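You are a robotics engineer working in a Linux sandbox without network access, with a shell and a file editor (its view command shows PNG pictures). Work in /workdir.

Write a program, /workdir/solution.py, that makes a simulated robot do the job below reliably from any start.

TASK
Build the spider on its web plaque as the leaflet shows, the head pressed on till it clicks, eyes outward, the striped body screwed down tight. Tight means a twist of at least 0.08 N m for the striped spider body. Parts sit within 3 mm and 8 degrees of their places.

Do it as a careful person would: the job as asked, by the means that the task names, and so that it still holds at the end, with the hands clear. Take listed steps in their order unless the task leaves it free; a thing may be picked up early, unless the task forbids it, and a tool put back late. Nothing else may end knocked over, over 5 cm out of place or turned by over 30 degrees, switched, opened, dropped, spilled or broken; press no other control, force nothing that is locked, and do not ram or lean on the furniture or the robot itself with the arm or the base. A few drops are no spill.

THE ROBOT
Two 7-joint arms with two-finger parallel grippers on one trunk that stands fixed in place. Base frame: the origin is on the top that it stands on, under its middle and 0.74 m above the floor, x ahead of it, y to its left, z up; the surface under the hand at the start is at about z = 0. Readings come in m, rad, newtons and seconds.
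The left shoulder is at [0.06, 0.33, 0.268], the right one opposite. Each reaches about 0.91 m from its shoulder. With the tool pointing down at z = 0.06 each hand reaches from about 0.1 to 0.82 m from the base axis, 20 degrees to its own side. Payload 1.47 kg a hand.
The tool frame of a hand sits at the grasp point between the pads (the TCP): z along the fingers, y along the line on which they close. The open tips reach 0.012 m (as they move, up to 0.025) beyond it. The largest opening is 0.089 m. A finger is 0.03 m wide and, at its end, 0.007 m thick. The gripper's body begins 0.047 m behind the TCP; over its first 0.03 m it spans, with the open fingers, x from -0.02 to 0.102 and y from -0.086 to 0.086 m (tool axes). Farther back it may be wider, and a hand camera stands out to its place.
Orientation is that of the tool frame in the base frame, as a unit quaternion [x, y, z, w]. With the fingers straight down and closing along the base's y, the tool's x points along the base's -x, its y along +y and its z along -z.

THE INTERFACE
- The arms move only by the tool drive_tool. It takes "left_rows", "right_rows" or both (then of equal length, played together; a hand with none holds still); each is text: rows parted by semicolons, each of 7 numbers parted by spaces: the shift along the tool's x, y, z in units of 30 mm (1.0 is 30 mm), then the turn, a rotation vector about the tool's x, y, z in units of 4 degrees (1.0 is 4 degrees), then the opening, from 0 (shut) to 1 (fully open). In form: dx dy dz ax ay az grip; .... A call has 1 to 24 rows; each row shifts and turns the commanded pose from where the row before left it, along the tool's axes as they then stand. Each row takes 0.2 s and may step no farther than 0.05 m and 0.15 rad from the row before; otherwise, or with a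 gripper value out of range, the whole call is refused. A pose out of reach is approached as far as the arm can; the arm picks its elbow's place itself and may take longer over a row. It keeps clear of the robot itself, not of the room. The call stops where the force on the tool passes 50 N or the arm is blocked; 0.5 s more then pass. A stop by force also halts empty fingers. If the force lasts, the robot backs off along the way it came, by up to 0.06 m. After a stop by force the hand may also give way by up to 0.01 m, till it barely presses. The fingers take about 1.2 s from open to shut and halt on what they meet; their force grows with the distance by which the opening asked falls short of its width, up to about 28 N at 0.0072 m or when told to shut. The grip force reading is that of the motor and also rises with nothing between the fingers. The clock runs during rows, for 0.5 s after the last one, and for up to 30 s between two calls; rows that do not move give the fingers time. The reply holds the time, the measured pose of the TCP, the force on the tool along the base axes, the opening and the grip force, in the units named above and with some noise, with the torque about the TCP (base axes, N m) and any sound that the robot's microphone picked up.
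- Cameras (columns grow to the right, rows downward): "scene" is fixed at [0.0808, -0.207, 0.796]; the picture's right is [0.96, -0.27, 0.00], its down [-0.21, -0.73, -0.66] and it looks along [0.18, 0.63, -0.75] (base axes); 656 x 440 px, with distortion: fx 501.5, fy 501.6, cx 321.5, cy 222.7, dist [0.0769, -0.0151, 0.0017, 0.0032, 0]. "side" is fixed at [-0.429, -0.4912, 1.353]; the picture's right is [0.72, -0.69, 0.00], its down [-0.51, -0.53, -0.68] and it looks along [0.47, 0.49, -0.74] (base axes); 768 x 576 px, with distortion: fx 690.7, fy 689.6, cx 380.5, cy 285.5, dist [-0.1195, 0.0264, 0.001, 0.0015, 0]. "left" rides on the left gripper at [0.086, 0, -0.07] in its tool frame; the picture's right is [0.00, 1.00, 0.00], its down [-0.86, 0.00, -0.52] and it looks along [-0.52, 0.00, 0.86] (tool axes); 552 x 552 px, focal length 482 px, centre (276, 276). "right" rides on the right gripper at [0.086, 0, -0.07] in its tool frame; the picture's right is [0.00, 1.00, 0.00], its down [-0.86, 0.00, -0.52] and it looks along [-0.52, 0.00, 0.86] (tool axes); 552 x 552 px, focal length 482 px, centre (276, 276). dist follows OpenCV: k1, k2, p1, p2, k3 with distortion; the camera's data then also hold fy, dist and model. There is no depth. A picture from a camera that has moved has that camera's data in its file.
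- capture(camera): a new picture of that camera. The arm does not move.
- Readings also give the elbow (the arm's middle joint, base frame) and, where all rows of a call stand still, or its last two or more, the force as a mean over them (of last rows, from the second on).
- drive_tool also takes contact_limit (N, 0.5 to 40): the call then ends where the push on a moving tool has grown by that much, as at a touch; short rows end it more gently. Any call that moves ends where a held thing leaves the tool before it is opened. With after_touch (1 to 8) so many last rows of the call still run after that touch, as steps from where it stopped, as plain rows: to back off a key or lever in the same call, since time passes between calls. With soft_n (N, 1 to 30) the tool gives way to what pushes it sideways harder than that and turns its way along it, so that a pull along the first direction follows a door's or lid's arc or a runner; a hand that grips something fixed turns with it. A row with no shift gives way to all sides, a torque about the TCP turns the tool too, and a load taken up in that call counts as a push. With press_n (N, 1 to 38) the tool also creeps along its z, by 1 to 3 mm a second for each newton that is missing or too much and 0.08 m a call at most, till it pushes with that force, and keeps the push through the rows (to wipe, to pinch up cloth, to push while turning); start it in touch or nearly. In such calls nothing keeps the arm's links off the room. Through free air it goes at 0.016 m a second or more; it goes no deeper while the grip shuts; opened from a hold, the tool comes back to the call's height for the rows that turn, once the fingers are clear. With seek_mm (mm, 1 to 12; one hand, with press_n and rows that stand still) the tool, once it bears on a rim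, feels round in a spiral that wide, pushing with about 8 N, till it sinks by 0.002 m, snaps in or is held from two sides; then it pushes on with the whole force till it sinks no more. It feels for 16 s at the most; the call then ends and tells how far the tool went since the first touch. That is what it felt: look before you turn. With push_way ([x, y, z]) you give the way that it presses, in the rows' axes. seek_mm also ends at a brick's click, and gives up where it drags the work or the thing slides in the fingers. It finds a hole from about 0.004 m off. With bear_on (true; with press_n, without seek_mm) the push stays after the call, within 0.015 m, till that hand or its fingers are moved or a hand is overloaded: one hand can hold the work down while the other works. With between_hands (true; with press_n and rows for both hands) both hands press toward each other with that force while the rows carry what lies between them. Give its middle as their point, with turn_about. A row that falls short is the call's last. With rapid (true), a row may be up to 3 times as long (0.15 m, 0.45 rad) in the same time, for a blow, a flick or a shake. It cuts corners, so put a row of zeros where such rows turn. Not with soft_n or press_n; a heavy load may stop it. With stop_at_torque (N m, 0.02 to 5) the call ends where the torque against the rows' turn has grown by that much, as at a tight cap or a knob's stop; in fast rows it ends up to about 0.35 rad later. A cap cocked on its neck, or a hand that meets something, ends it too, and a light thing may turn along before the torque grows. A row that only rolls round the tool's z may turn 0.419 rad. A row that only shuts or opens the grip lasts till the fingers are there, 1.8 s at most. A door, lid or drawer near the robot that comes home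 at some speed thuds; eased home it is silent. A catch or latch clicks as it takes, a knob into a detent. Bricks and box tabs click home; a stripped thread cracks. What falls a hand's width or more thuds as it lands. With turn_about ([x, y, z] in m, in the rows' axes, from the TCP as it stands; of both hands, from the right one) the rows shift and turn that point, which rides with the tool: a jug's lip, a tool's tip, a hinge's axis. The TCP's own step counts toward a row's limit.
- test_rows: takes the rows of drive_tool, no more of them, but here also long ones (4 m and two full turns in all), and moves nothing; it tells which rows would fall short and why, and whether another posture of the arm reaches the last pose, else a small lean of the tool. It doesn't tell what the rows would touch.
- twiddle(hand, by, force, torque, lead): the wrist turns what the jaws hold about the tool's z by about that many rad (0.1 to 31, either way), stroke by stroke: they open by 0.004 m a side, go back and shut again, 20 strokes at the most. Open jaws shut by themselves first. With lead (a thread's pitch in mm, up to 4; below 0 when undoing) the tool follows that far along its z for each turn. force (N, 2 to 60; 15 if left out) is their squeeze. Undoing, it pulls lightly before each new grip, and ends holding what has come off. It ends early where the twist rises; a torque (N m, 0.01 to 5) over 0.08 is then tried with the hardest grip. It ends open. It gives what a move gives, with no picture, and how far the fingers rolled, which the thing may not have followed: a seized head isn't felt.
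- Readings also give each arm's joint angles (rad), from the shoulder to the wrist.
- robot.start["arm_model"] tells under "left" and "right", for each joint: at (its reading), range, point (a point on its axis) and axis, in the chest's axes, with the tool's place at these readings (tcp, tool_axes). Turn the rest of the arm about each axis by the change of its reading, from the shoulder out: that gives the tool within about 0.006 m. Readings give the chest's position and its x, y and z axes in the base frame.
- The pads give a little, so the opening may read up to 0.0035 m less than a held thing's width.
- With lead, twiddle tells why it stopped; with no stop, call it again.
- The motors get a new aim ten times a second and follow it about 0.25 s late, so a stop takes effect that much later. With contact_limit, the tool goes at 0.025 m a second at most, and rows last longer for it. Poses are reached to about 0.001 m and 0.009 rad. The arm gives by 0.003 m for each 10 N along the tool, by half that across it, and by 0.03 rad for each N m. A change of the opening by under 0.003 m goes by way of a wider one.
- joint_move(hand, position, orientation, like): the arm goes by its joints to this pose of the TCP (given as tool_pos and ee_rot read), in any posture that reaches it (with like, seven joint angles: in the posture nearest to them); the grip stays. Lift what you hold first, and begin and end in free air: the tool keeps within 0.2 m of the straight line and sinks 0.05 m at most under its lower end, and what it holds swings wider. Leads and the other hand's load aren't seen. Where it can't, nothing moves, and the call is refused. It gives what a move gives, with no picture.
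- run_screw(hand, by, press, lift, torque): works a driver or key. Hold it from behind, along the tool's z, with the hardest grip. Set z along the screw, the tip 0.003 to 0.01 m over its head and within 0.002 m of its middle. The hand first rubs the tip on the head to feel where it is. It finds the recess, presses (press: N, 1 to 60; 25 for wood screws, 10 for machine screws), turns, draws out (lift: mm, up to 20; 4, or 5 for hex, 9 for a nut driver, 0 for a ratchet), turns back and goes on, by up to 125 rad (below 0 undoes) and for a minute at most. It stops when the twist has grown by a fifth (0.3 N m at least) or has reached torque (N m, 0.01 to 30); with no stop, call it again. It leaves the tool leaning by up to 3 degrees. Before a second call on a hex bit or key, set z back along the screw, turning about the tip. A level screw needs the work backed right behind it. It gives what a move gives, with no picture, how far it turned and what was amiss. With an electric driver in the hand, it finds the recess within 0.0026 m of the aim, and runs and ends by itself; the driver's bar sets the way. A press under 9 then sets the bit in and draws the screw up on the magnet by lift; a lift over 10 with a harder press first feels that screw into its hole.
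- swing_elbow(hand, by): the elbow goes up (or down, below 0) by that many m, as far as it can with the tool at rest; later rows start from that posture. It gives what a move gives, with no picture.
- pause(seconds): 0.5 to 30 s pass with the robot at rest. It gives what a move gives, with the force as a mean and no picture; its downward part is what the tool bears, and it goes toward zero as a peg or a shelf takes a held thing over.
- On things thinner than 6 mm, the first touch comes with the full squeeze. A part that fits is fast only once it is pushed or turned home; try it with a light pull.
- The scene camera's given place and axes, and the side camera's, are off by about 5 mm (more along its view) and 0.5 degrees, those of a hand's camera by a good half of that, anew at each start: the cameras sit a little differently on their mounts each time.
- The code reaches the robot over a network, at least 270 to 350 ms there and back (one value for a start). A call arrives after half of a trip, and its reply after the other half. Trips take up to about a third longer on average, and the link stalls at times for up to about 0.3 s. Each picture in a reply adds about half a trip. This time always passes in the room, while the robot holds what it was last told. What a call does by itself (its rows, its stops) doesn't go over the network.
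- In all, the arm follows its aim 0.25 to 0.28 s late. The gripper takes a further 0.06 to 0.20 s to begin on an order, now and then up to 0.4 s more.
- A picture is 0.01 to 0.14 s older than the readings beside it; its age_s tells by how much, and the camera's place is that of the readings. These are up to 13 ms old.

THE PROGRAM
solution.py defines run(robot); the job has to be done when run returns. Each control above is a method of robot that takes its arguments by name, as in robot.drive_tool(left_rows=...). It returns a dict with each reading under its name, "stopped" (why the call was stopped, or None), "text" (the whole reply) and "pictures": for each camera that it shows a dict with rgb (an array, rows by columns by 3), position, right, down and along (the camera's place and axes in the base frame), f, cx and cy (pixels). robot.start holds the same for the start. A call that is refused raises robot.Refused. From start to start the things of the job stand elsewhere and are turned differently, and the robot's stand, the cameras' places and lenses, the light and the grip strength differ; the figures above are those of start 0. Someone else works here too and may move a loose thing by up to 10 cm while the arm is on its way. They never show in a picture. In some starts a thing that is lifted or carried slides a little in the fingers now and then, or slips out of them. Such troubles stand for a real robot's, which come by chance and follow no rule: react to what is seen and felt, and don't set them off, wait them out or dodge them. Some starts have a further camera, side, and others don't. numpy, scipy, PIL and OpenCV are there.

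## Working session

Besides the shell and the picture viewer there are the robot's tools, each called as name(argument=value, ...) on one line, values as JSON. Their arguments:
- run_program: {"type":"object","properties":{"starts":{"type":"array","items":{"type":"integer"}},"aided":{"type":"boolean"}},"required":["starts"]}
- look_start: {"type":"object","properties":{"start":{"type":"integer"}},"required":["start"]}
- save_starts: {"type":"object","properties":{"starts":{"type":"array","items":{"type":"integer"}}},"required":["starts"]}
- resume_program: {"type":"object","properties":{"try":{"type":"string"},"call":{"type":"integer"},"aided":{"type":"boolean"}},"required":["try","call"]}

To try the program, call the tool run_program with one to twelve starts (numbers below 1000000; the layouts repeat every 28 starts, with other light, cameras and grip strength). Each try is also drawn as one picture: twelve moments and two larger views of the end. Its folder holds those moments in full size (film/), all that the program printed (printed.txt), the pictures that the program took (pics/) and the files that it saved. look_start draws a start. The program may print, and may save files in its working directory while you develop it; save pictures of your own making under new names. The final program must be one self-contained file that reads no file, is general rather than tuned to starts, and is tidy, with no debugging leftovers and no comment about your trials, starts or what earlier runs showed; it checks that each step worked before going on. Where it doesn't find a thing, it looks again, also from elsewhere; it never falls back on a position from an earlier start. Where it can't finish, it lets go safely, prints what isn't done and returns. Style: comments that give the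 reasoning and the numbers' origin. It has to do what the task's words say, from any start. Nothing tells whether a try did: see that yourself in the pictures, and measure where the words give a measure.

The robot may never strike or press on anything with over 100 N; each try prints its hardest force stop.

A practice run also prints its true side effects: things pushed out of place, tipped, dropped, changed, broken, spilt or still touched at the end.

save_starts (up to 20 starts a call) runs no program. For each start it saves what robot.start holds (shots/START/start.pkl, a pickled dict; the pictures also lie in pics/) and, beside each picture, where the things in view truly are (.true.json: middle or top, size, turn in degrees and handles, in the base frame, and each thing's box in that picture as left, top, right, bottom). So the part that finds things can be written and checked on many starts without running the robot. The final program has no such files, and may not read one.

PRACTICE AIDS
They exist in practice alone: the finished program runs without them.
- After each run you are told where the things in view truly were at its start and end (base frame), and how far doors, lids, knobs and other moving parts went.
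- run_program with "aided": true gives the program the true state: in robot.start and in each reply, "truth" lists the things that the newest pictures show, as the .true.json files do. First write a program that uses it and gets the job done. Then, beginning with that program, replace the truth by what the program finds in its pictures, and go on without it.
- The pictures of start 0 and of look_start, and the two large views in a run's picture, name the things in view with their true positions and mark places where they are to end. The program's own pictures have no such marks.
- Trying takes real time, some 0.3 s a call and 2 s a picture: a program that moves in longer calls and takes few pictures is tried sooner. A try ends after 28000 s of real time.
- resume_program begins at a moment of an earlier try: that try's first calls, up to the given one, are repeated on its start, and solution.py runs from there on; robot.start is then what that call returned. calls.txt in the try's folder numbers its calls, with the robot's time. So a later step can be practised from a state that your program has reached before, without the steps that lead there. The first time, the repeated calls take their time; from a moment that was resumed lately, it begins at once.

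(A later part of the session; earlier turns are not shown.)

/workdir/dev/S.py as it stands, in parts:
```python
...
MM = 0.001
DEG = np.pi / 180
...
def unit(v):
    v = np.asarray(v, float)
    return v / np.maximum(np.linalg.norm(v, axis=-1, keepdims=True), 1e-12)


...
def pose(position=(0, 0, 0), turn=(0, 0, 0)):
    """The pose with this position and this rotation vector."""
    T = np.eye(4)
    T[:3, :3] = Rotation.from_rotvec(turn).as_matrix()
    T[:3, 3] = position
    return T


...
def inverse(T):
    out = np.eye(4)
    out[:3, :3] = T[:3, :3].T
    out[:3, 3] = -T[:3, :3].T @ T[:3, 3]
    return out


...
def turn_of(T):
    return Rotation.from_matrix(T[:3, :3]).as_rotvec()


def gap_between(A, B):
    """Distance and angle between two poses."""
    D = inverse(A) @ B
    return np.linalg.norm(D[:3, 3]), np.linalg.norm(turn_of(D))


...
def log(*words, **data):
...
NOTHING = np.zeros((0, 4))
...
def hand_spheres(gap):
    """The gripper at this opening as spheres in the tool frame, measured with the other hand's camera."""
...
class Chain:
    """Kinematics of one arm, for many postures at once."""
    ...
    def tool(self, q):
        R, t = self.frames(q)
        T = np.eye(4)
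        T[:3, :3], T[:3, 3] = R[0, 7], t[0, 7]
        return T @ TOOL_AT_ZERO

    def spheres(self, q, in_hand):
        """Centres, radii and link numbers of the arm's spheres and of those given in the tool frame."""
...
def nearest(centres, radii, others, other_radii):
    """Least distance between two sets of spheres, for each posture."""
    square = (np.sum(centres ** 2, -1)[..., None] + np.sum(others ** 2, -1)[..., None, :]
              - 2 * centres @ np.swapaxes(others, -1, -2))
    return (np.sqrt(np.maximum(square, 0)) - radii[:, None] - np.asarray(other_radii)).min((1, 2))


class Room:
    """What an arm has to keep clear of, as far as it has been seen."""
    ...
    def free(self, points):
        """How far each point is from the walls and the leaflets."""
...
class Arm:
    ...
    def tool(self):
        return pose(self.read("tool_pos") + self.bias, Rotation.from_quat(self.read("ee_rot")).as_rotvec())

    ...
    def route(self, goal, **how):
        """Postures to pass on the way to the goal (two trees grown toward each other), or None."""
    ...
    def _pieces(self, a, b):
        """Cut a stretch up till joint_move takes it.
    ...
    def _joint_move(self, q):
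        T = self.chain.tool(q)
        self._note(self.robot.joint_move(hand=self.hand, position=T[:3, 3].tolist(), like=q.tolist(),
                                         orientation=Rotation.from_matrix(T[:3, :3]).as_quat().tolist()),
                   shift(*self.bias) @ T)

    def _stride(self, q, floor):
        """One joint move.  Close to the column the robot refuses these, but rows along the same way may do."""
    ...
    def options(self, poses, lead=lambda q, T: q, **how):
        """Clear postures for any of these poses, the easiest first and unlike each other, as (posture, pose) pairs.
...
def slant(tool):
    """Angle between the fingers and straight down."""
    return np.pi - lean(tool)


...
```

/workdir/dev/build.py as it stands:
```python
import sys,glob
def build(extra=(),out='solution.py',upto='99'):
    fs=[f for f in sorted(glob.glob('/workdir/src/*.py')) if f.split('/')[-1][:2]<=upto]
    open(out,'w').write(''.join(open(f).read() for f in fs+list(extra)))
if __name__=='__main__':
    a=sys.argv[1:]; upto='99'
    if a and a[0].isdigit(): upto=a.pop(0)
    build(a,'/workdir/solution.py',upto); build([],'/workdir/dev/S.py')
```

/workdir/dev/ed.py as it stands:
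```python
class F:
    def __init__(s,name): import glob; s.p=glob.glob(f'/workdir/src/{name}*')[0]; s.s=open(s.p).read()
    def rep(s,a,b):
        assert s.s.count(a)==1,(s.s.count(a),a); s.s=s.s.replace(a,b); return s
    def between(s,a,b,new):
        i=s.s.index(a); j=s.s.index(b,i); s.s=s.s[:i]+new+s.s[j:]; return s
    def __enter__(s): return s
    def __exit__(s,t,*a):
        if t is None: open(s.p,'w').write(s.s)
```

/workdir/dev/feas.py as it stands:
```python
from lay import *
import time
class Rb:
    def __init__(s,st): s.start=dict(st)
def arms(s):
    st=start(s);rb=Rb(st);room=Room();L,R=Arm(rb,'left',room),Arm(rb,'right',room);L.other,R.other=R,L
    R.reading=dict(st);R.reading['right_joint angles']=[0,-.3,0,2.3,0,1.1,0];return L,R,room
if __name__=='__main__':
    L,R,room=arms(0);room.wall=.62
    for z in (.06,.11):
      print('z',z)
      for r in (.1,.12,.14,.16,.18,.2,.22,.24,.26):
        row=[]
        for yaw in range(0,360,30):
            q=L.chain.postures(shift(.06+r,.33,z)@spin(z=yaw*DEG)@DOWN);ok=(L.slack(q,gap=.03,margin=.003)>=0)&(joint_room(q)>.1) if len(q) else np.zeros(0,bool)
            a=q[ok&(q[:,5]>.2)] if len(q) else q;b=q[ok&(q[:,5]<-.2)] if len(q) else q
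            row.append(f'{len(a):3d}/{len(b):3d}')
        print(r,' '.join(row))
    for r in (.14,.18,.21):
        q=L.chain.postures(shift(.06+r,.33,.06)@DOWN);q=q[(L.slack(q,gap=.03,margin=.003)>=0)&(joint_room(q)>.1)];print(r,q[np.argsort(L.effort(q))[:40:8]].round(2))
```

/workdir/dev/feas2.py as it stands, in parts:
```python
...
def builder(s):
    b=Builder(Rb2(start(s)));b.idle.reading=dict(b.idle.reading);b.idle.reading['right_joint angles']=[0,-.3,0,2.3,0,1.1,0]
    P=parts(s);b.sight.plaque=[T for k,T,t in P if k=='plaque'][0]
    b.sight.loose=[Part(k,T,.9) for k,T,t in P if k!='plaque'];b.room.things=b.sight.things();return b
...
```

```bash
cd /workdir/dev; cat feas2.py | head -30; cat > t30.py <<'E'
from S import *
import re,glob
ch=Chain('left');room=Room()
L=[]
for f in sorted(glob.glob('/workdir/runs/0[23]*/log.txt')):
    seen=set()
    for l in open(f):
        if 'refused' in l and 'head pan' not in l:
            m=re.findall(r'\[([^\]]*)\]',l)
            try: a,b=[np.array(x.split(),float) for x in m[:2]]
            except: continue
            if len(a)!=7 or len(b)!=7: continue
            key=(a.round(1).tobytes(),b[:6].round(1).tobytes())
            if key in seen: continue
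            seen.add(key);L.append((f.split('/')[-2],a,b))
for r,a,b in L:
    if r<'027': continue
    way=np.linspace(a,b,41)
    c,rad,link=ch.spheres(way,hand_spheres(0.03))
    of=lambda *k:(c[:,np.isin(link,k)],rad[np.isin(link,k)])
    d1=nearest(*of(7),*of(0,1,2));d2=nearest(*of(6),*of(0,1,2));d3=nearest(*of(5),*of(0,1,2));d4=nearest(*of(4,5,6,7),room.mast[:,:3],room.mast[:,3])
    at=np.array([ch.tool(q)[:3,3] for q in way])
    stray=np.linalg.norm(at-np.linspace(at[0],at[-1],41),axis=1).max();sink=min(at[0,2],at[-1,2])-at[:,2].min()
    s=lambda d:f'{d[0]*1e3:4.0f}/{d.min()*1e3:4.0f}@{d.argmin():2d}/{d[-1]*1e3:4.0f}'
    print(r[:12].ljust(12),'h',s(d1),'l6',s(d2),'l5',s(d3),'mast',s(d4),f'stray {stray*1e3:.0f} sink {sink*1e3:.0f}',(at[0]*1e3).round().astype(int),(at[-1]*1e3).round().astype(int),'q2 %.2f %.2f q6 %.2f %.2f'%(a[1],b[1],a[5],b[5]))
E
python3 t30.py
```

```text
# offline: best way to take every part near the column/wall in each layout, from true poses
from feas import *
import S,time
S.log=lambda *a,**k:None
class Rb2(Rb):
    class Refused(Exception): pass
def builder(s):
    b=Builder(Rb2(start(s)));b.idle.reading=dict(b.idle.reading);b.idle.reading['right_joint angles']=[0,-.3,0,2.3,0,1.1,0]
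    P=parts(s);b.sight.plaque=[T for k,T,t in P if k=='plaque'][0]
    b.sight.loose=[Part(k,T,.9) for k,T,t in P if k!='plaque'];b.room.things=b.sight.things();return b
if __name__=='__main__':
  for s in map(int,sys.argv[1:]):
    b=builder(s);arm=b.arm;sight=b.sight;o=[]
    for part in sight.loose:
        v=part.centre[:2]-[.06,.33];r=np.hypot(*v);kind=part.kind
        if r>.15 and b.room.wall-part.centre[1]>.1 and b.room.free(part.centre[None])[0]>.08: continue
        number=[k for k,_ in SEATS].index(kind);t0=time.time()
        for k,(opening, margin, around) in enumerate(((OPEN[kind], 2.5 * MM, back_and_up), (OPEN[kind] - 4 * MM, 0, back_only),(RELEASE[kind] + 3 * MM, -2 * MM, back_and_up))):
            how=dict(gap=opening,margin=margin,things=sight.things(but=part),floor=2.5*MM-margin)
            poses=b.grasp_poses(part,number,how)
            w=next(arm.ways_in([p[:2] for p in poses],around,**how),None)
            if w: break
        if w:
            c,T,g=next(p for p in poses if p[1] is w[1]);roll=gap_between(g.at,g.held)[1]/DEG
            o.append(f"{kind} r{r*1000:.0f} f{b.room.free(part.centre[None])[0]*1000:.0f}: c{np.min(c):.0f}{'D' if g.direct else '-'} w{g.width*1000:.0f} sl{slant(T)/DEG:.0f} ro{roll:.0f} q6{w[0][5]:.1f} pass{k} {time.time()-t0:.0f}s")
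        else: o.append(f"{kind} r{r*1000:.0f} f{b.room.free(part.centre[None])[0]*1000:.0f}: NONE({len(poses)})")
    print(s,' | '.join(o),flush=True)
029_start67  h   28/  28@ 0/ 225 l6   63/  63@ 0/ 232 l5  108/ 108@ 0/ 218 mast  327/ 327@ 0/ 407 stray 100 sink 0 [164 441 118] [453 300 112] q2 -0.54 0.45 q6 -0.84 -0.90
029_start67  h  307/ 307@ 0/ 349 l6  303/ 303@ 0/ 354 l5  201/ 201@ 0/ 242 mast  302/ 300@40/ 300 stray 7 sink 4 [424 144 147] [482 100 143] q2 0.16 0.62 q6 1.28 1.62
029_start71  h   24/  24@ 0/  83 l6  100/ 100@ 0/ 145 l5   81/  81@ 0/ 109 mast  114/  94@27/ 144 stray 2 sink 0 [ 90 211 106] [174 206 144] q2 -0.63 -0.59 q6 1.33 1.37
029_start71  h   79/  79@ 0/ 124 l6  136/ 136@ 0/ 152 l5  105/ 105@ 0/ 110 mast  169/ 168@10/ 170 stray 13 sink 0 [174 206 192] [258 201 100] q2 -0.76 -0.33 q6 1.54 1.07
029_start71  h   22/  22@ 0/ 108 l6   75/  75@ 1/ 110 l5  124/  85@40/  85 mast   67/  67@ 0/ 116 stray 48 sink 6 [ -2 418 188] [-169  458  261] q2 -0.79 -0.84 q6 -1.19 -1.38
029_start71  h   22/  22@ 0/ 108 l6   74/  74@ 1/ 110 l5  124/  85@40/  85 mast   67/  67@ 0/ 112 stray 47 sink 7 [ -2 418 187] [-171  457  260] q2 -0.80 -0.83 q6 -1.19 -1.36
029_start71  h   28/  14@40/  14 l6   58/  58@ 0/  73 l5  105/ 105@ 0/ 115 mast  149/  69@40/  69 stray 6 sink 0 [ 14 436 113] [-42 387 113] q2 -0.77 -0.65 q6 -0.98 -0.99
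029_start71  h   14/   3@40/   3 l6   68/  51@40/  51 l5  108/ 106@40/ 106 mast   63/  41@15/  82 stray 2 sink 0 [-32 399 113] [-37 373 114] q2 -0.87 -0.68 q6 -1.08 -0.94
029_start71  h   14/  12@16/  15 l6   68/  66@17/  71 l5  108/ 108@ 0/ 120 mast   63/  59@ 7/ 135 stray 8 sink 0 [-32 399 113] [-42 389 113] q2 -0.87 -0.38 q6 -1.08 -0.90
029_start71  h   26/  12@40/  12 l6   55/  55@ 0/  61 l5  103/ 103@ 0/ 109 mast  149/ 132@40/ 132 stray 1 sink 0 [ 15 435 111] [ -2 415 114] q2 -0.75 -0.68 q6 -0.96 -1.01
029_start71  h  251/  81@40/  81 l6  340/  71@40/  71 l5  247/  65@40/  65 mast  136/ 136@ 1/ 207 stray 87 sink 0 [-63 332 678] [-118  412  116] q2 -0.78 -0.86 q6 2.45 1.04
029_start71  h  348/ 348@ 0/ 361 l6  311/ 287@40/ 287 l5  262/ 233@40/ 233 mast  128/ 128@ 0/ 145 stray 101 sink 0 [-417  505  648] [-465  337  767] q2 -0.10 -0.23 q6 -1.11 -1.24
029_start71  h   28/   6@40/   6 l6   57/  57@ 0/  62 l5  106/ 106@ 0/ 109 mast  150/ 100@40/ 100 stray 3 sink 0 [ 15 437 111] [-20 393 113] q2 -0.72 -0.66 q6 -0.95 -1.03
029_start71  h   28/  19@40/  19 l6   32/  32@ 0/  70 l5   92/  92@ 0/ 120 mast  299/ 143@40/ 143 stray 21 sink 0 [175 436 128] [ 36 438 198] q2 -0.69 -0.82 q6 -0.75 -1.21
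029_start71  h  138/ 138@ 0/ 353 l6  288/ 261@40/ 261 l5  243/ 194@40/ 194 mast  176/ 158@22/ 171 stray 79 sink 28 [137 399 529] [490 410 607] q2 -0.66 -0.74 q6 2.62 1.16
029_start71  h   37/  24@ 9/  35 l6  189/  82@40/  82 l5  170/  70@40/  70 mast   34/  34@ 0/ 128 stray 46 sink 0 [-38 281 295] [ 35 461 108] q2 -0.53 -0.80 q6 2.20 1.28
029_start76  h   26/  26@ 0/ 135 l6   38/  38@ 0/ 165 l5  100/ 100@ 0/ 167 mast  316/ 281@40/ 281 stray 88 sink 0 [146 423 118] [370 233 161] q2 -0.53 0.18 q6 -0.83 -0.93
029_start76  h  219/ 219@ 0/ 339 l6  174/ 174@ 0/ 249 l5  138/ 138@ 0/ 162 mast  351/ 351@ 0/ 392 stray 77 sink 0 [473 417 246] [605 218 482] q2 -0.36 -0.27 q6 -0.47 -0.60
029_start76  h  340/ 267@40/ 267 l6  252/ 226@40/ 226 l5  164/ 164@ 0/ 186 mast  386/ 306@40/ 306 stray 85 sink 0 [607 219 483] [422  62 232] q2 -0.23 0.09 q6 -0.61 -0.83
031_start78  h  112/ 112@ 0/ 203 l6  184/ 184@ 0/ 236 l5  133/ 133@ 0/ 163 mast  231/ 154@40/ 154 stray 18 sink 0 [240 250 163] [261 110 153] q2 -0.45 -0.15 q6 1.42 1.29
031_start85  h   43/  43@ 0/ 231 l6   77/  77@ 0/ 238 l5  122/ 122@ 0/ 221 mast  128/ 127@ 1/ 366 stray 67 sink 0 [128 193 167] [448 234 108] q2 -0.63 0.48 q6 -1.01 -0.91
031_start99  h   24/  24@ 0/  81 l6  101/ 101@ 0/ 143 l5   81/  81@ 0/ 107 mast  114/  94@27/ 142 stray 3 sink 0 [ 88 210 107] [173 207 142] q2 -0.64 -0.60 q6 1.32 1.37
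031_start99  h   86/  86@ 0/ 122 l6  143/ 143@ 0/ 149 l5  112/ 109@40/ 109 mast  168/ 166@10/ 169 stray 12 sink 0 [173 205 192] [257 203 100] q2 -0.73 -0.34 q6 1.53 1.07
033_start158 h   14/  14@ 0/ 193 l6   21/  21@ 0/ 237 l5   79/  79@ 0/ 209 mast  196/ 196@ 0/ 299 stray 40 sink 0 [203 281 118] [381 181 161] q2 -0.53 0.27 q6 -0.83 -0.97
035_start169 h   36/  36@ 0/ 230 l6   72/  72@ 0/ 237 l5  120/ 120@ 0/ 221 mast  127/ 127@ 2/ 368 stray 69 sink 0 [126 201 169] [450 234 113] q2 -0.65 0.47 q6 -1.04 -0.91
035_start173 h   20/  20@ 0/  21 l6   71/  71@ 0/  93 l5  113/ 113@ 0/ 130 mast  346/ 346@ 0/ 347 stray 1 sink 0 [163 465 146] [164 466 195] q2 -0.67 -0.74 q6 -0.90 -1.07
035_start173 h   19/  19@ 0/  48 l6   79/  79@ 0/ 140 l5  120/ 120@ 0/ 156 mast  346/ 335@40/ 335 stray 5 sink 0 [162 465 168] [162 465 268] q2 -0.71 -0.78 q6 -0.98 -1.29
035_start173 h   22/  22@ 0/  27 l6   72/  29@40/  29 l5  116/  66@40/  66 mast  349/ 332@40/ 332 stray 14 sink 0 [140 452 191] [154 463 101] q2 -0.38 -0.79 q6 -1.21 -0.71
035_start173 h   29/  23@21/  29 l6   33/  28@28/  29 l5   38/  38@ 0/  82 mast  340/ 279@40/ 279 stray 8 sink 0 [155 463 102] [154 465 101] q2 -0.98 -0.69 q6 -0.91 -0.62
036_start205 h  379/ 250@40/ 250 l6  272/ 165@40/ 165 l5  187/ 129@40/ 129 mast  430/ 141@40/ 141 stray 58 sink 12 [535  91 224] [335  27 145] q2 -0.39 0.66 q6 0.64 0.89
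036_start208 h  154/  56@40/  56 l6  173/  92@40/  92 l5  164/ 122@40/ 122 mast  308/ 308@ 0/ 349 stray 46 sink 0 [347 348 163] [224 409 112] q2 -0.00 -0.45 q6 -0.93 -0.80
036_start211 h   25/  25@ 0/  82 l6  111/ 111@ 0/ 144 l5   98/  98@ 0/ 109 mast  135/ 106@28/ 152 stray 2 sink 0 [ 89 207 158] [176 209 147] q2 -0.76 -0.61 q6 1.52 1.39
036_start211 h   84/  84@ 0/ 124 l6  142/ 142@ 0/ 152 l5  111/ 110@40/ 110 mast  177/ 168@37/ 168 stray 13 sink 0 [176 208 199] [257 199 102] q2 -0.75 -0.34 q6 1.55 1.08
038_start222 h   23/  23@ 0/ 255 l6   23/  23@ 0/ 277 l5   74/  74@ 0/ 241 mast   52/  24@13/ 229 stray 101 sink 0 [ 40 177  93] [363  21 180] q2 -0.42 0.49 q6 -0.71 -1.13
038_start222 h   23/  23@ 0/ 282 l6   23/  23@ 0/ 277 l5   74/  74@ 0/ 241 mast   52/  24@13/ 236 stray 101 sink 0 [ 40 177  93] [362  20 178] q2 -0.42 0.50 q6 -0.71 -1.13
038_start250 h  146/ 135@40/ 135 l6  120/ 120@ 0/ 187 l5  130/ 130@ 0/ 174 mast  206/ 155@36/ 155 stray 31 sink 0 [336  68 232] [234 151  87] q2 -0.55 0.23 q6 -0.35 -0.86
038_start250 h  146/ 135@40/ 135 l6  120/ 120@ 0/ 187 l5  130/ 130@ 0/ 175 mast  206/ 157@40/ 157 stray 22 sink 0 [336  68 232] [234 152  88] q2 -0.55 0.20 q6 -0.35 -0.84
```

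```bash
cd /workdir/dev; cat >> t30.py <<'E'
print()
for r,a,b in L:
    if r<'027' or '029_start71' in r: continue
    way=np.linspace(a,b,41);Ts=[ch.tool(q) for q in way]
    g=np.array([T[2,:3] for T in Ts]);ang=lambda u,v:np.degrees(np.arccos(np.clip(u@v,-1,1)))
    D=turn_of(inverse(Ts[0])@Ts[-1])
    sw=max(gap_between(Ts[0]@pose(turn=D*k/40),Ts[k])[1] for k in range(41))
    print(r[:12].ljust(12),'tilt from start max %.0f end %.0f'%(ang(g,g[0]).max(),ang(g,g[0])[-1]),'slant %.0f max %.0f min %.0f end %.0f'%(slant(Ts[0])/DEG,max(map(slant,Ts))/DEG,min(map(slant,Ts))/DEG,slant(Ts[-1])/DEG),'swing %.2f turn %.2f'%(sw,np.linalg.norm(D)),a.round(2),b.round(2))
E
python3 t30.py | sed -n '/^$/,$p'; cd ..; for r in 038_start250 036_start208 035_start169 033_start158 036_start211 036_start205; do echo == $r; grep -B2 -A2 refused runs/$r/log.txt | cut -c1-150; done
```

```text
029_start67  tilt from start max 17 end 0 slant 0 max 17 min 0 end 0 swing 0.29 turn 1.93 [ 0.06 -0.54 -0.6   2.8   2.74 -0.84  1.33] [-0.44  0.45  0.68  1.91  2.78 -0.9   0.01]
029_start67  tilt from start max 84 end 84 slant 29 max 55 min 29 end 55 swing 0.27 turn 3.14 [ 0.56  0.16  0.11  2.09 -0.39  1.28 -0.63] [ 0.97  0.62 -0.18  1.61 -0.59  1.62  2.58]
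029_start76  tilt from start max 12 end 1 slant 1 max 13 min 0 end 0 swing 0.22 turn 2.73 [-0.28 -0.53 -0.34  2.86  2.9  -0.83  2.83] [-0.63  0.18  1.04  2.13  2.94 -0.93  1.04]
029_start76  tilt from start max 114 end 114 slant 48 max 87 min 48 end 87 swing 0.14 turn 2.53 [ 0.44 -0.36 -0.23  2.61  1.76 -0.47  2.26] [ 0.85 -0.27 -0.66  2.44 -0.16 -0.6   1.48]
029_start76  tilt from start max 100 end 100 slant 88 max 88 min 44 end 44 swing 0.14 turn 2.45 [ 0.61 -0.23 -0.48  2.42 -0.28 -0.61  1.63] [ 1.13  0.09 -0.98  2.23 -2.   -0.83  0.89]
031_start78  tilt from start max 57 end 57 slant 28 max 30 min 28 end 30 swing 0.18 turn 1.90 [ 0.39 -0.45  0.12  2.65 -0.04  1.42  0.16] [ 0.79 -0.15  0.27  2.43 -0.29  1.29  2.6 ]
031_start85  tilt from start max 17 end 0 slant 0 max 17 min 0 end 0 swing 0.30 turn 1.58 [ 1.91 -0.63 -0.51  2.72  2.8  -1.01 -0.48] [-0.26  0.48  0.67  1.88  2.77 -0.91  0.02]
031_start99  tilt from start max 57 end 57 slant 31 max 31 min 26 end 26 swing 0.11 turn 2.60 [ 1.16 -0.64 -0.16  2.96  0.1   1.32 -2.81] [ 1.06 -0.6  -0.07  2.81 -0.15  1.37 -0.21]
031_start99  tilt from start max 55 end 55 slant 25 max 30 min 25 end 30 swing 0.13 turn 2.64 [ 0.56 -0.73  0.39  2.7   0.07  1.53 -0.49] [ 0.93 -0.34 -0.    2.8  -0.47  1.07  2.54]
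033_start158 tilt from start max 15 end 1 slant 0 max 15 min 0 end 0 swing 0.26 turn 1.54 [-0.52 -0.52  0.59  2.8  -2.76 -0.83  0.77] [ 1.15  0.27 -0.85  2.01 -2.89 -0.97 -0.34]
035_start169 tilt from start max 17 end 1 slant 1 max 17 min 1 end 1 swing 0.30 turn 1.58 [ 1.91 -0.65 -0.49  2.73  2.8  -1.04 -0.46] [-0.27  0.47  0.68  1.88  2.77 -0.91  0.02]
035_start173 tilt from start max 0 end 0 slant 6 max 6 min 6 end 6 swing 0.00 turn 0.01 [-0.07 -0.67 -0.57  2.77  2.7  -0.9   0.24] [-0.06 -0.74 -0.51  2.67  2.75 -1.07  0.22]
035_start173 tilt from start max 0 end 0 slant 6 max 6 min 6 end 6 swing 0.01 turn 0.00 [-0.07 -0.71 -0.54  2.73  2.73 -0.98  0.23] [-0.05 -0.78 -0.44  2.49  2.81 -1.29  0.21]
035_start173 tilt from start max 35 end 35 slant 32 max 32 min 11 end 14 swing 0.05 turn 0.61 [ 0.1  -0.38 -0.13  2.76  2.64 -1.21  2.61] [-0.14 -0.79 -0.48  3.    2.54 -0.71  2.21]
035_start173 tilt from start max 1 end 1 slant 14 max 14 min 13 end 14 swing 0.02 turn 0.01 [ 0.21 -0.98 -0.65  3.05  2.29 -0.91  2.59] [-0.42 -0.69 -0.36  2.96  2.75 -0.62  1.88]
036_start205 tilt from start max 31 end 30 slant 51 max 51 min 30 end 32 swing 0.21 turn 0.76 [ 1.99 -0.39 -1.67  2.22  0.74  0.64  0.52] [ 2.71  0.66 -2.    2.66  1.45  0.89  1.22]
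036_start208 tilt from start max 21 end 21 slant 21 max 22 min 0 end 0 swing 0.15 turn 1.53 [-0.18 -0.    0.51  2.34  2.67 -0.92  1.52] [ 0.6  -0.45 -0.8   2.72  2.69 -0.8   2.56]
036_start211 tilt from start max 57 end 57 slant 31 max 31 min 26 end 26 swing 0.11 turn 2.66 [ 1.17 -0.76 -0.16  2.87  0.1   1.52 -2.76] [ 1.06 -0.61 -0.08  2.8  -0.16  1.39 -0.15]
036_start211 tilt from start max 56 end 56 slant 26 max 30 min 26 end 30 swing 0.12 turn 2.59 [ 0.51 -0.75  0.42  2.69  0.07  1.56 -0.48] [ 0.95 -0.34 -0.01  2.79 -0.47  1.08  2.54]
038_start222 tilt from start max 16 end 0 slant 0 max 16 min 0 end 0 swing 0.27 turn 0.53 [ 0.88 -0.42  0.61  2.82 -2.77 -0.71  0.28] [ 1.25  0.49 -0.65  1.63 -2.82 -1.13  0.16]
038_start222 tilt from start max 16 end 0 slant 0 max 16 min 0 end 0 swing 0.28 turn 1.57 [ 0.88 -0.42  0.61  2.82 -2.77 -0.71  0.28] [ 1.26  0.5  -0.66  1.63 -2.81 -1.13  1.2 ]
038_start250 tilt from start max 60 end 60 slant 45 max 45 min 13 end 15 swing 0.27 turn 1.20 [ 0.09 -0.55  0.55  2.52 -2.61 -0.35 -0.36] [ 1.09  0.23 -0.54  2.34 -2.8  -0.86  0.3 ]
038_start250 tilt from start max 60 end 60 slant 45 max 45 min 11 end 15 swing 0.20 turn 1.20 [ 0.09 -0.55  0.55  2.52 -2.61 -0.35 -0.36] [ 0.63  0.2  -0.03  2.33 -2.93 -0.84  0.45]
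== 038_start250
  135 [7] fetch head [ 39.7 175.    0.    0.1  -0.  100.6] slant 15.045 grasp [ -2.5   0.   29.4 178.5  -0.   23.5] q [-0.218 -0.442  1.597  2.609 -2.
  139 shut 0.028 [ 1.  -0.1 -0.  -0.   0.2 -0. ] [-0.9  0.8  1. ]
  150 refused [ 0.086 -0.552  0.552  2.522 -2.609 -0.351 -0.356] [ 1.09  0.23 -0.54  2.34 -2.8  -0.86  0.3 ] [0.026] rows: None
  152 refused [ 0.086 -0.552  0.552  2.522 -2.609 -0.351 -0.356] [ 0.63  0.2  -0.03  2.33 -2.93 -0.84  0.45] [0.018] rows: None
  163 [8] hold head [-1.541  0.004 -1.156  0.045  1.137 -0.062] 0.852 0.028
  163 [9] track [-0.8 -0.   0.2 -0.   0.  -0. ] 0.982
== 036_start208
 1090 shut 0.013 [ 0.   0.4  0.  -0.   0.1 -0. ] [0.  0.  0.9]
 1102 other posture [-0.182 -0.002  0.51   2.337  2.674 -0.925  1.524] [ 0.14 -0.    0.19  2.34  2.67 -0.92  1.53]
 1103 refused [-0.182 -0.002  0.51   2.337  2.674 -0.925  1.524] [ 0.6  -0.45 -0.8   2.72  2.69 -0.8   2.56] [0.014] rows: None
 1110 [71] hold long [ 0.157 -0.026 -0.244 -0.817  0.976  0.117] 0.886 0.013
 1111 [72] track [ 0.7 -0.2  0.3  0.   0.  -0.1] 0.979
== 035_start169
  629 [55] fetch long [ 146.6  227.     0.4    0.2    0.4 -123.3] cost [0.769 3.661] slant 0.417 grasp [ 37.1   0.   53.3   0.  180.    0. ] q [ 1.96 
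  634 shut 0.013 [0.2 0.4 0.1 0.  0.  0.2] [-0.5 -0.1 -0.4]
  641 refused [ 1.911 -0.651 -0.487  2.733  2.8   -1.038 -0.457] [-0.27  0.47  0.68  1.88  2.77 -0.91  0.02] [0.014] rows: None
  652 [56] hold long [ 0.197 -0.03   0.239 -0.512 -1.223  0.244] 0.884 0.013
  652 [57] track [ 0.7 -1.  -0.2 -0.   0.   0. ] 0.993
== 033_start158
  682 [60] fetch long [185.1 249.9   0.3  -0.1   0.3  59.1] cost [0.856 4.044] slant 0.273 grasp [ 37.1   0.   53.3   0.  180.    0. ] q [-0.515 -0.47
  687 shut 0.013 [ 0.4 -0.   0.4 -0.3  0.  -0.1] [ 0.2 -0.2 -0.6]
  693 refused [-0.517 -0.525  0.592  2.801 -2.758 -0.831  0.773] [ 1.15  0.27 -0.85  2.01 -2.89 -0.97 -0.34] [0.025] rows: None
  696 other posture [ 0.342  0.019 -0.258  2.423 -2.634 -0.96   0.023] [ 0.49  0.01 -0.41  2.42 -2.64 -0.96  0.03]
  703 [61] hold long [ 0.731  0.092 -0.993 -0.345  0.127 -0.051] 0.968 0.013
== 036_start211
  278 [15] fetch short [ 57.3 235.1   1.2   0.7   1.2 -38.2] slant 31.334 grasp [  39.4    0.    42.4   -0.  -150.    -0. ] q [ 1.175 -0.438 -0.204  2
  283 shut 0.013 [ 0.2  0.2 -1.   0.1  0.2 -0.3] [-0.2 -0.3 -0.4]
  294 refused [ 1.166 -0.756 -0.159  2.866  0.098  1.525 -2.759] [ 1.06 -0.61 -0.08  2.8  -0.16  1.39 -0.15] [0.026] rows: [ 0.488 -0.685  0.485  2.8 
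  309 other posture [ 0.504 -0.679  0.469  2.798  0.099  1.382 -0.443] [ 1.06 -0.61 -0.08  2.8  -0.16  1.39 -0.15]
  315 refused [ 0.506 -0.75   0.421  2.693  0.07   1.555 -0.476] [ 0.95 -0.34 -0.01  2.79 -0.47  1.08  2.54] [0.015] rows: [-0.219 -0.916  1.275  2.79
  333 [16] hold short [-2.26   0.073 -0.656 -0.349 -1.122 -0.218] 0.889 0.013
  334 [17] track [ 0.3 -0.2 -0.4 -0.  -0.1 -0. ] 0.993
== 036_start205
 1364 [84] fetch long [132.  224.2   0.5  -0.1   0.4  48.7] slant 32.465 grasp [ 26.9   0.   54.3   0.  150.    0. ] q [ 1.227 -0.559  0.155  2.964 -0
 1369 shut 0.013 [-0.1  0.1 -0.3 -0.1  0.2  0.1] [-0.5  0.6  0.6]
 1387 refused [ 1.99  -0.394 -1.667  2.22   0.74   0.635  0.524] [ 2.71  0.66 -2.    2.66  1.45  0.89  1.22] [0.026] rows: [ 1.417 -0.344 -0.645  2.77
 1393 other posture [ 1.407 -0.344 -0.63   2.775  0.541  0.213  1.794] [ 2.71  0.66 -2.    2.66  1.45  0.89  1.22]
 1409 [85] hold long [-0.865 -0.363  0.368 -0.628 -0.609 -0.389] 0.901 0.013
```

```bash
cd /workdir/dev; cat >> t30.py <<'E'
print('==')
for r,a,b in L:
    if r<'020' or '029_start71' in r: continue
    way=np.linspace(a,b,41);Ts=[ch.tool(q) for q in way]
    g=np.array([T[2,:3] for T in Ts]);ang=lambda u,v:np.degrees(np.arccos(np.clip(u@v,-1,1)))
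    arc=unit(np.linspace(g[0],g[-1],41))
    dev=ang(g,arc.T).min(1).max(); dev2=np.degrees(np.arccos(np.clip((g*arc).sum(1),-1,1))).max()
    ex=(ang(g,g[0])+ang(g,g[-1])-ang(g[0],g[-1])).max()
    print(r[:12].ljust(12),'off arc %.0f  same time %.0f excess %.0f'%(dev,dev2,ex))
E
python3 t30.py | sed -n '/^==$/,$p' | awk '{printf "%s | ", $0; if (NR%3==0) print ""}'
```

```text
== | 023_start12  off arc 6  same time 6 excess 1 | 023_start15  off arc 27  same time 27 excess 20 | 
023_start15  off arc 28  same time 28 excess 21 | 023_start15  off arc 25  same time 25 excess 10 | 023_start3   off arc 0  same time 0 excess 0 | 
024_start26  off arc 8  same time 8 excess 4 | 025_start4   off arc 42  same time 43 excess 32 | 025_start7   off arc 0  same time 0 excess 0 | 
026_start43  off arc 28  same time 28 excess 21 | 026_start43  off arc 27  same time 27 excess 20 | 026_start54  off arc 3  same time 3 excess 1 | 
026_start54  off arc 14  same time 14 excess 7 | 029_start67  off arc 16  same time 16 excess 33 | 029_start67  off arc 45  same time 47 excess 34 | 
029_start76  off arc 12  same time 13 excess 25 | 029_start76  off arc 27  same time 27 excess 8 | 029_start76  off arc 27  same time 28 excess 11 | 
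031_start78  off arc 23  same time 23 excess 15 | 031_start85  off arc 17  same time 17 excess 34 | 031_start99  off arc 27  same time 27 excess 20 | 
031_start99  off arc 28  same time 28 excess 22 | 033_start158 off arc 15  same time 15 excess 29 | 035_start169 off arc 17  same time 17 excess 33 | 
035_start173 off arc 0  same time 0 excess 0 | 035_start173 off arc 0  same time 0 excess 1 | 035_start173 off arc 3  same time 3 excess 1 | 
035_start173 off arc 1  same time 1 excess 1 | 036_start205 off arc 3  same time 11 excess 2 | 036_start208 off arc 12  same time 13 excess 11 | 
036_start211 off arc 28  same time 28 excess 21 | 036_start211 off arc 27  same time 27 excess 20 | 038_start222 off arc 16  same time 16 excess 31 | 
038_start222 off arc 16  same time 16 excess 32 | 038_start250 off arc 20  same time 20 excess 11 | 038_start250 off arc 16  same time 16 excess 7 | 
```

```bash
cd /workdir; python3 - <<'E'
L=[l.split() for l in open('runs/037_start222/calls.txt')]
t=0;o=[]
for l in L:
    d=float(l[1])-t;t=float(l[1]);o.append(f"{l[0]}:{l[3][0]}{d:.1f}")
print(' '.join(o))
E
ls runs/037_start222 runs/037_start222/pics | head -40; sed -n 1,14p runs/038_start250/log.txt | cut -c1-250
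```

```text
1:j3.0 2:d1.8 3:j2.7 4:c0.4 5:j3.3 6:c0.3 7:j3.5 8:c0.4 9:j4.4 10:c0.4 11:j10.2 12:c0.3 13:j5.5 14:c0.3 15:j6.5 16:c0.4 17:d10.8 18:j5.2 19:j2.7 20:j2.5 21:j1.2 22:j2.9 23:j2.5 24:j1.8 25:c0.3 26:d3.0 27:d1.9 28:d1.7 29:d1.1 30:j2.5 31:j2.9 32:j1.2 33:c0.3 34:d2.7 35:c0.4 36:d1.3 37:d1.1 38:d3.9 39:d2.0 40:d1.8 41:d2.1 42:j2.4 43:j2.3 44:j3.5 45:c0.4 46:j6.2 47:c0.4 48:d8.5 49:j2.1 50:j4.2 51:c0.4 52:d3.1 53:d1.6 54:d1.7 55:d1.1 56:j2.3 57:c0.4 58:d2.8 59:c0.4 60:d1.2 61:d1.1 62:d3.9 63:d2.1 64:d2.2 65:d2.0 66:c0.3 67:j2.8 68:c0.3 69:d8.8 70:j2.9 71:c0.3 72:d3.2 73:d1.2 74:d1.7 75:d1.6 76:d1.2 77:j1.6 78:j2.9 79:c0.4 80:d2.8 81:c0.3 82:d1.4 83:d1.1 84:d3.8 85:d2.1 86:d1.9 87:d2.0 88:c0.3 89:j2.7 90:c0.4 91:d9.7 92:j6.8 93:c0.4 94:d3.2 95:d1.7 96:d1.6 97:d1.2 98:j2.5 99:c0.4 100:d2.7 101:c0.3 102:d1.4 103:d1.0 104:d3.9 105:d2.1 106:d1.9 107:d2.2 108:c0.3 109:j3.0 110:c0.3 111:d9.5 112:j2.6 113:c0.4 114:d3.3 115:d1.7 116:d1.6 117:d1.2 118:j2.7 119:c0.3 120:d2.7 121:c0.3 122:d1.4 123:d1.1 124:d3.9 125:d2.0 126:d2.3 127:d2.1 128:c0.4 129:j2.6 130:c0.3 131:d9.2 132:j2.2 133:c0.4 134:d3.2 135:d1.7 136:d1.6 137:d1.2 138:j1.9 139:j4.3 140:c0.3 141:d2.7 142:c0.3 143:d1.3 144:d3.8 145:d2.1 146:d1.7 147:d1.8 148:c0.4 149:j4.0 150:c0.4 151:d10.1 152:j2.8 153:c0.4 154:d3.1 155:d1.1 156:d1.6 157:d1.7 158:d1.0 159:j3.1 160:j1.3 161:c0.4 162:d2.7 163:c0.4 164:d1.5 165:d3.8 166:d2.1 167:d1.9 168:d2.1 169:c0.3 170:j3.2 171:c0.3 172:d8.1 173:j3.1 174:c0.3 175:d3.3 176:d1.9 177:d1.7 178:d1.1 179:j2.0 180:j4.1 181:c0.3 182:d2.7 183:c0.4 184:d1.5 185:d3.8 186:d2.1 187:d2.0 188:d2.0 189:c0.3 190:j3.8 191:c0.4 192:d11.8 193:j5.7 194:c0.3 195:d3.2 196:d1.7 197:d1.6 198:d1.1 199:j2.6 200:j4.0 201:j3.5 202:j1.4 203:j3.0 204:j1.2 205:c0.4 206:d2.6 207:c0.3 208:d1.3 209:d3.8 210:d2.1 211:d1.6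 212:d2.1 213:c0.4 214:j2.6 215:c0.4 216:j6.4 217:c0.3 218:d7.3 219:j1.5 220:c0.4 221:d3.4 222:d2.2 223:d1.6 224:d1.1 225:j3.2 226:c0.4 227:d3.1 228:c0.3 229:d1.5 230:d3.9 231:d2.1 232:d1.9 233:d1.9 234:d1.2 235:j3.4 236:c0.3 237:d3.4 238:d5.9 239:d3.1 240:c0.3 241:d1.6 242:d1.1 243:d2.6 244:d5.7 245:d5.6 246:d1.7 247:d1.0 248:d1.3 249:d6.0 250:d3.0 251:c0.4 252:d1.5 253:d2.5 254:d5.6 255:d5.7 256:d2.2 257:d1.0 258:d1.3 259:d6.1 260:d3.1 261:c0.3 262:d1.5 263:d1.1 264:d2.7 265:d5.6 266:d5.6 267:d1.7 268:d1.1 269:d1.4 270:d6.1 271:d3.1 272:c0.4 273:d1.6 274:d1.1 275:d2.4 276:d5.7 277:d5.3 278:d1.5 279:d1.5 280:d1.5 281:d1.4 282:d1.4 283:d1.5 284:d1.5 285:d1.4 286:d1.5 287:d1.5 288:d1.5 289:d1.4 290:d2.2 291:d1.0 292:d1.3 293:d1.1 294:d1.8 295:j2.8 296:j3.6 297:c0.3
runs/037_start222:
calls.txt
film
film.png
pics
printed.txt
solution.py

runs/037_start222/pics:
000_left.json
000_left.png
000_right.json
000_right.png
000_scene.json
000_scene.png
000_side.json
000_side.png
005_left.json
005_left.png
007_left.json
007_left.png
010_left.json
010_left.png
012_left.json
012_left.png
016_left.json
016_left.png
019_left.json
019_left.png
022_left.json
022_left.png
034_left.json
034_left.png
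044_left.json
044_left.png
047_left.json
047_left.png
060_left.json
060_left.png
063_left.json
    2 room 0.492 [array([456., 156.,   0.,   0.,   0.,   2.])]
   34 [0] calibrated [ 0.4  0.4  0.3 -0.2 -0.   0.2] [283.1 154.    0.    0.    0.    0.7] 0.163
   36 [1] notice [('long', 0.91, 424, 224, 35), ('long', 0.87, 400, 316, 35)]
   41 [2] notice [('short', 0.92, 145, 214, 30), ('long', 0.91, 426, 224, 35), ('long', 0.89, 401, 316, 35), ('body', 0.82, 397, -47, 20), ('long', 0.79, 111, 125, 35), ('long', 0.32, 143, -6, 7)]
   54 [3] notice [('short', 0.97, 274, -89, 30), ('short', 0.92, 145, 214, 30), ('long', 0.91, 426, 224, 35), ('body', 0.82, 397, -47, 20), ('short', 0.79, 266, -30, 30), ('head', 0.42, 148, 207, 13)]
   65 [4] notice [('long', 0.91, 426, 224, 35), ('head', 0.9, 39, 176, 13), ('long', 0.85, 400, 316, 35), ('head', 0.36, 408, 323, 13), ('long', 0.36, 129, 318, 7), ('head', 0.33, 428, 236, 13), ('long', 0.32, 143, -6, 7)]
   78 [5] notice [('long', 1.0, 112, 125, 38), ('short', 0.97, 146, 214, 30), ('head', 0.95, 40, 175, 13), ('short', 0.94, 137, -115, 31), ('long', 0.93, 135, -22, 35), ('short', 0.9, 275, -90, 30), ('head', 0.42, 148, 207, 13), ('long', 0.36, 129, 3
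   80 room 0.496 [array([460., 156.,   0.,   0.,   0.,   2.])]
  105 [6] notice [('long', 1.0, 112, 125, 38), ('head', 0.96, 40, 175, 13), ('head', 0.42, 148, 207, 13)]
  135 [7] fetch head [ 39.7 175.    0.    0.1  -0.  100.6] slant 15.045 grasp [ -2.5   0.   29.4 178.5  -0.   23.5] q [-0.218 -0.442  1.597  2.609 -2.585 -0.89  -0.501] change [ 0.1  0.  -0.  -0.   0.  -0.5] 0.861
  139 shut 0.028 [ 1.  -0.1 -0.  -0.   0.2 -0. ] [-0.9  0.8  1. ]
  150 refused [ 0.086 -0.552  0.552  2.522 -2.609 -0.351 -0.356] [ 1.09  0.23 -0.54  2.34 -2.8  -0.86  0.3 ] [0.026] rows: None
  152 refused [ 0.086 -0.552  0.552  2.522 -2.609 -0.351 -0.356] [ 0.63  0.2  -0.03  2.33 -2.93 -0.84  0.45] [0.018] rows: None
  163 [8] hold head [-1.541  0.004 -1.156  0.045  1.137 -0.062] 0.852 0.028
```

```bash
cd /workdir/dev; cat > e40.py <<'E'
from ed import F
with F('20') as f:
    f.rep('''        self.trail = []                   # the postures from which the last joint moves began
''','''        self.trail = []                   # the postures from which the last joint moves began
        self.barred = []                  # balls in joint space, round the middles of moves that the robot refused
''')
    f.rep('''        need = np.zeros(len(way))
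        for end, spare in ends:
''','''        if any(np.linalg.norm(way[:, :6] - middle, axis=1).min() < radius for middle, radius in self.barred):
            return False
        need = np.zeros(len(way))
        for end, spare in ends:
''')
    f.between('''        """Cut a stretch up till joint_move takes it.''','''        cut = min(way[2:-2]''','''        """Cut a stretch up till joint_move takes it.

        The tool may stray 0.2 m from the line and sink 0.05 m.  What it holds has to tilt evenly from the one end's
        slant to the other's, to within about 10 degrees.
        """
        way = np.linspace(a, b, 13)
        tools = np.array([self.chain.tool(q) for q in way])
        at, up = tools[:, :3, 3], tools[:, 2, :3]
        stray = np.linalg.norm(at - np.linspace(at[0], at[-1], 13), axis=1).max()
        sway = np.linalg.norm(up - unit(np.linspace(up[0], up[-1], 13)), axis=1).max() if len(self.load) else 0
        if stray < 0.13 and at[:, 2].min() > min(at[0, 2], at[-1, 2]) - 0.035 and sway < 8 * DEG:
            return [b]
''')
    f.rep('''            self._joint_move(q)
        except self.robot.Refused:
            way''','''            self._joint_move(q)
            log_stride(self, start, q)  # log
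        except self.robot.Refused:
            way''')
    f.between('''        """Bring the tool to where this posture has it.''','''    def options(''','''        """Bring the tool to where this posture has it.  False if there is no clear way that the robot takes."""
        self.barred = []
        for _ in range(5):
            way = self.route(goal, margin=12 * MM, floor=floor)
            if way is None:
                log("no route", self.q, goal.round(2))
                return False
            stops = [q for a, b in zip([self.q] + way, way) for q in self._pieces(a, b)]
            for q in stops:
                start = self.q
                if not self._stride(q, floor):
                    self.barred.append(((start + q)[:6] / 2, 0.3 * np.linalg.norm((q - start)[:6])))
                    break
                if q is not stops[-1] and np.abs(self.q - q).max() > 0.15:
                    log("other posture", self.q, q.round(2))
                    break                 # the robot took another posture, so the rest of the way is planned anew
            else:
                return True
        return False

''')
with F('01') as f:
    f.s+='''def log_stride(arm, a, b):
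    if arm.hand != "left": return
    def room(q):
        c, r, link = arm.chain.spheres(q, NOTHING)
        k = np.isin(link, (2, 3, 4, 5))
        return round(float((arm.room.free(c[:, k]) - r[k]).min() * 1000))
    log("   stride", "held" * (len(arm.load) > 0), "room start/plan/way/end/realway", room(a), room(b), room(np.linspace(a, b, 30)), room(arm.q), room(np.linspace(a, arm.q, 30)), "dq %.2f" % np.abs(arm.q - b).max(), a.round(2), b.round(2), arm.q.round(2))
'''
E
python3 e40.py; cd ..; python3 dev/build.py; cd dev; cat > t31.py <<'E'
from feas2 import *
b=builder(26);arm=b.arm
print(b.room.wall)
q=np.array([ 0.66,-0.38,-0.11,2.66,0.12,0.86,-1.33])
c,r,link=arm.chain.spheres(q,NOTHING)
for k in range(2,7): print(k,((b.room.free(c[:,link==k])-r[link==k]).min()*1000).round(),(0.492-(c[0,link==k,1]+r[link==k]).max())*1000)
arm.load=np.array([[0,0,0,.01]])
for a,bb in (([0.876,-0.422,0.614,2.819,-2.772,-0.712,0.278],[1.25,0.49,-0.65,1.63,-2.82,-1.13,0.16]),([1.17,-0.76,-0.16,2.87,0.1,1.52,-2.76],[1.06,-0.61,-0.08,2.8,-0.16,1.39,-0.15])):
    arm.reading=dict(arm.reading);arm.reading['left_joint angles']=a
    print(np.array(arm._pieces(np.array(a),np.array(bb))).round(2))
E
python3 t31.py
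```

```text
Traceback (most recent call last):
  File "/workdir/dev/t31.py", line 2, in <module>
    b=builder(26);arm=b.arm
  File "/workdir/dev/feas2.py", line 8, in builder
    b=Builder(Rb2(start(s)));b.idle.reading=dict(b.idle.reading);b.idle.reading['right_joint angles']=[0,-.3,0,2.3,0,1.1,0]
                  ~~~~~^^^
  File "/workdir/dev/lay.py", line 8, in start
    def start(s): return pickle.load(open(f'shots/{s%28 if s>27 and not __import__("os").path.exists(f"shots/{s}") else s}/start.pkl','rb'))
                                     ~~~~^^^^^^^^^^^^^^^^^^^^^^^^^^^^^^^^^^^^^^^^^^^^^^^^^^^^^^^^^^^^^^^^^^^^^^^^^^^^^^^^^^^^^^^^^^^^^^^^^^
FileNotFoundError: [Errno 2] No such file or directory: 'shots/26/start.pkl'
```

```bash
cd /workdir; PYTHONPATH=dev python3 dev/t31.py
```

```text
Traceback (most recent call last):
  File "/workdir/dev/t31.py", line 1, in <module>
    from feas2 import *
  File "/workdir/dev/feas2.py", line 2, in <module>
    from feas import *
  File "/workdir/dev/feas.py", line 1, in <module>
    from lay import *
  File "/workdir/dev/lay.py", line 2, in <module>
    from S import *;from truths import truth;import pickle
    ^^^^^^^^^^^^^^^
  File "/workdir/dev/S.py", line 13, in <module>
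    import cv2
ModuleNotFoundError: No module named 'cv2'
```

```bash
cd /workdir; python3 dev/t31.py
```

```text
0.4880000000000008
2 73.0 77.33900960837065
3 37.0 40.61648911958765
4 5.0 8.707562801624713
5 176.0 179.51803824506896
6 211.0 219.53670575506618
[[ 1.06  0.03 -0.02  2.22 -2.8  -0.92  0.22]
 [ 1.25  0.49 -0.65  1.63 -2.82 -1.13  0.16]]
[[ 1.12 -0.68 -0.12  2.84 -0.03  1.46 -1.45]
 [ 1.06 -0.61 -0.08  2.8  -0.16  1.39 -0.15]]
```

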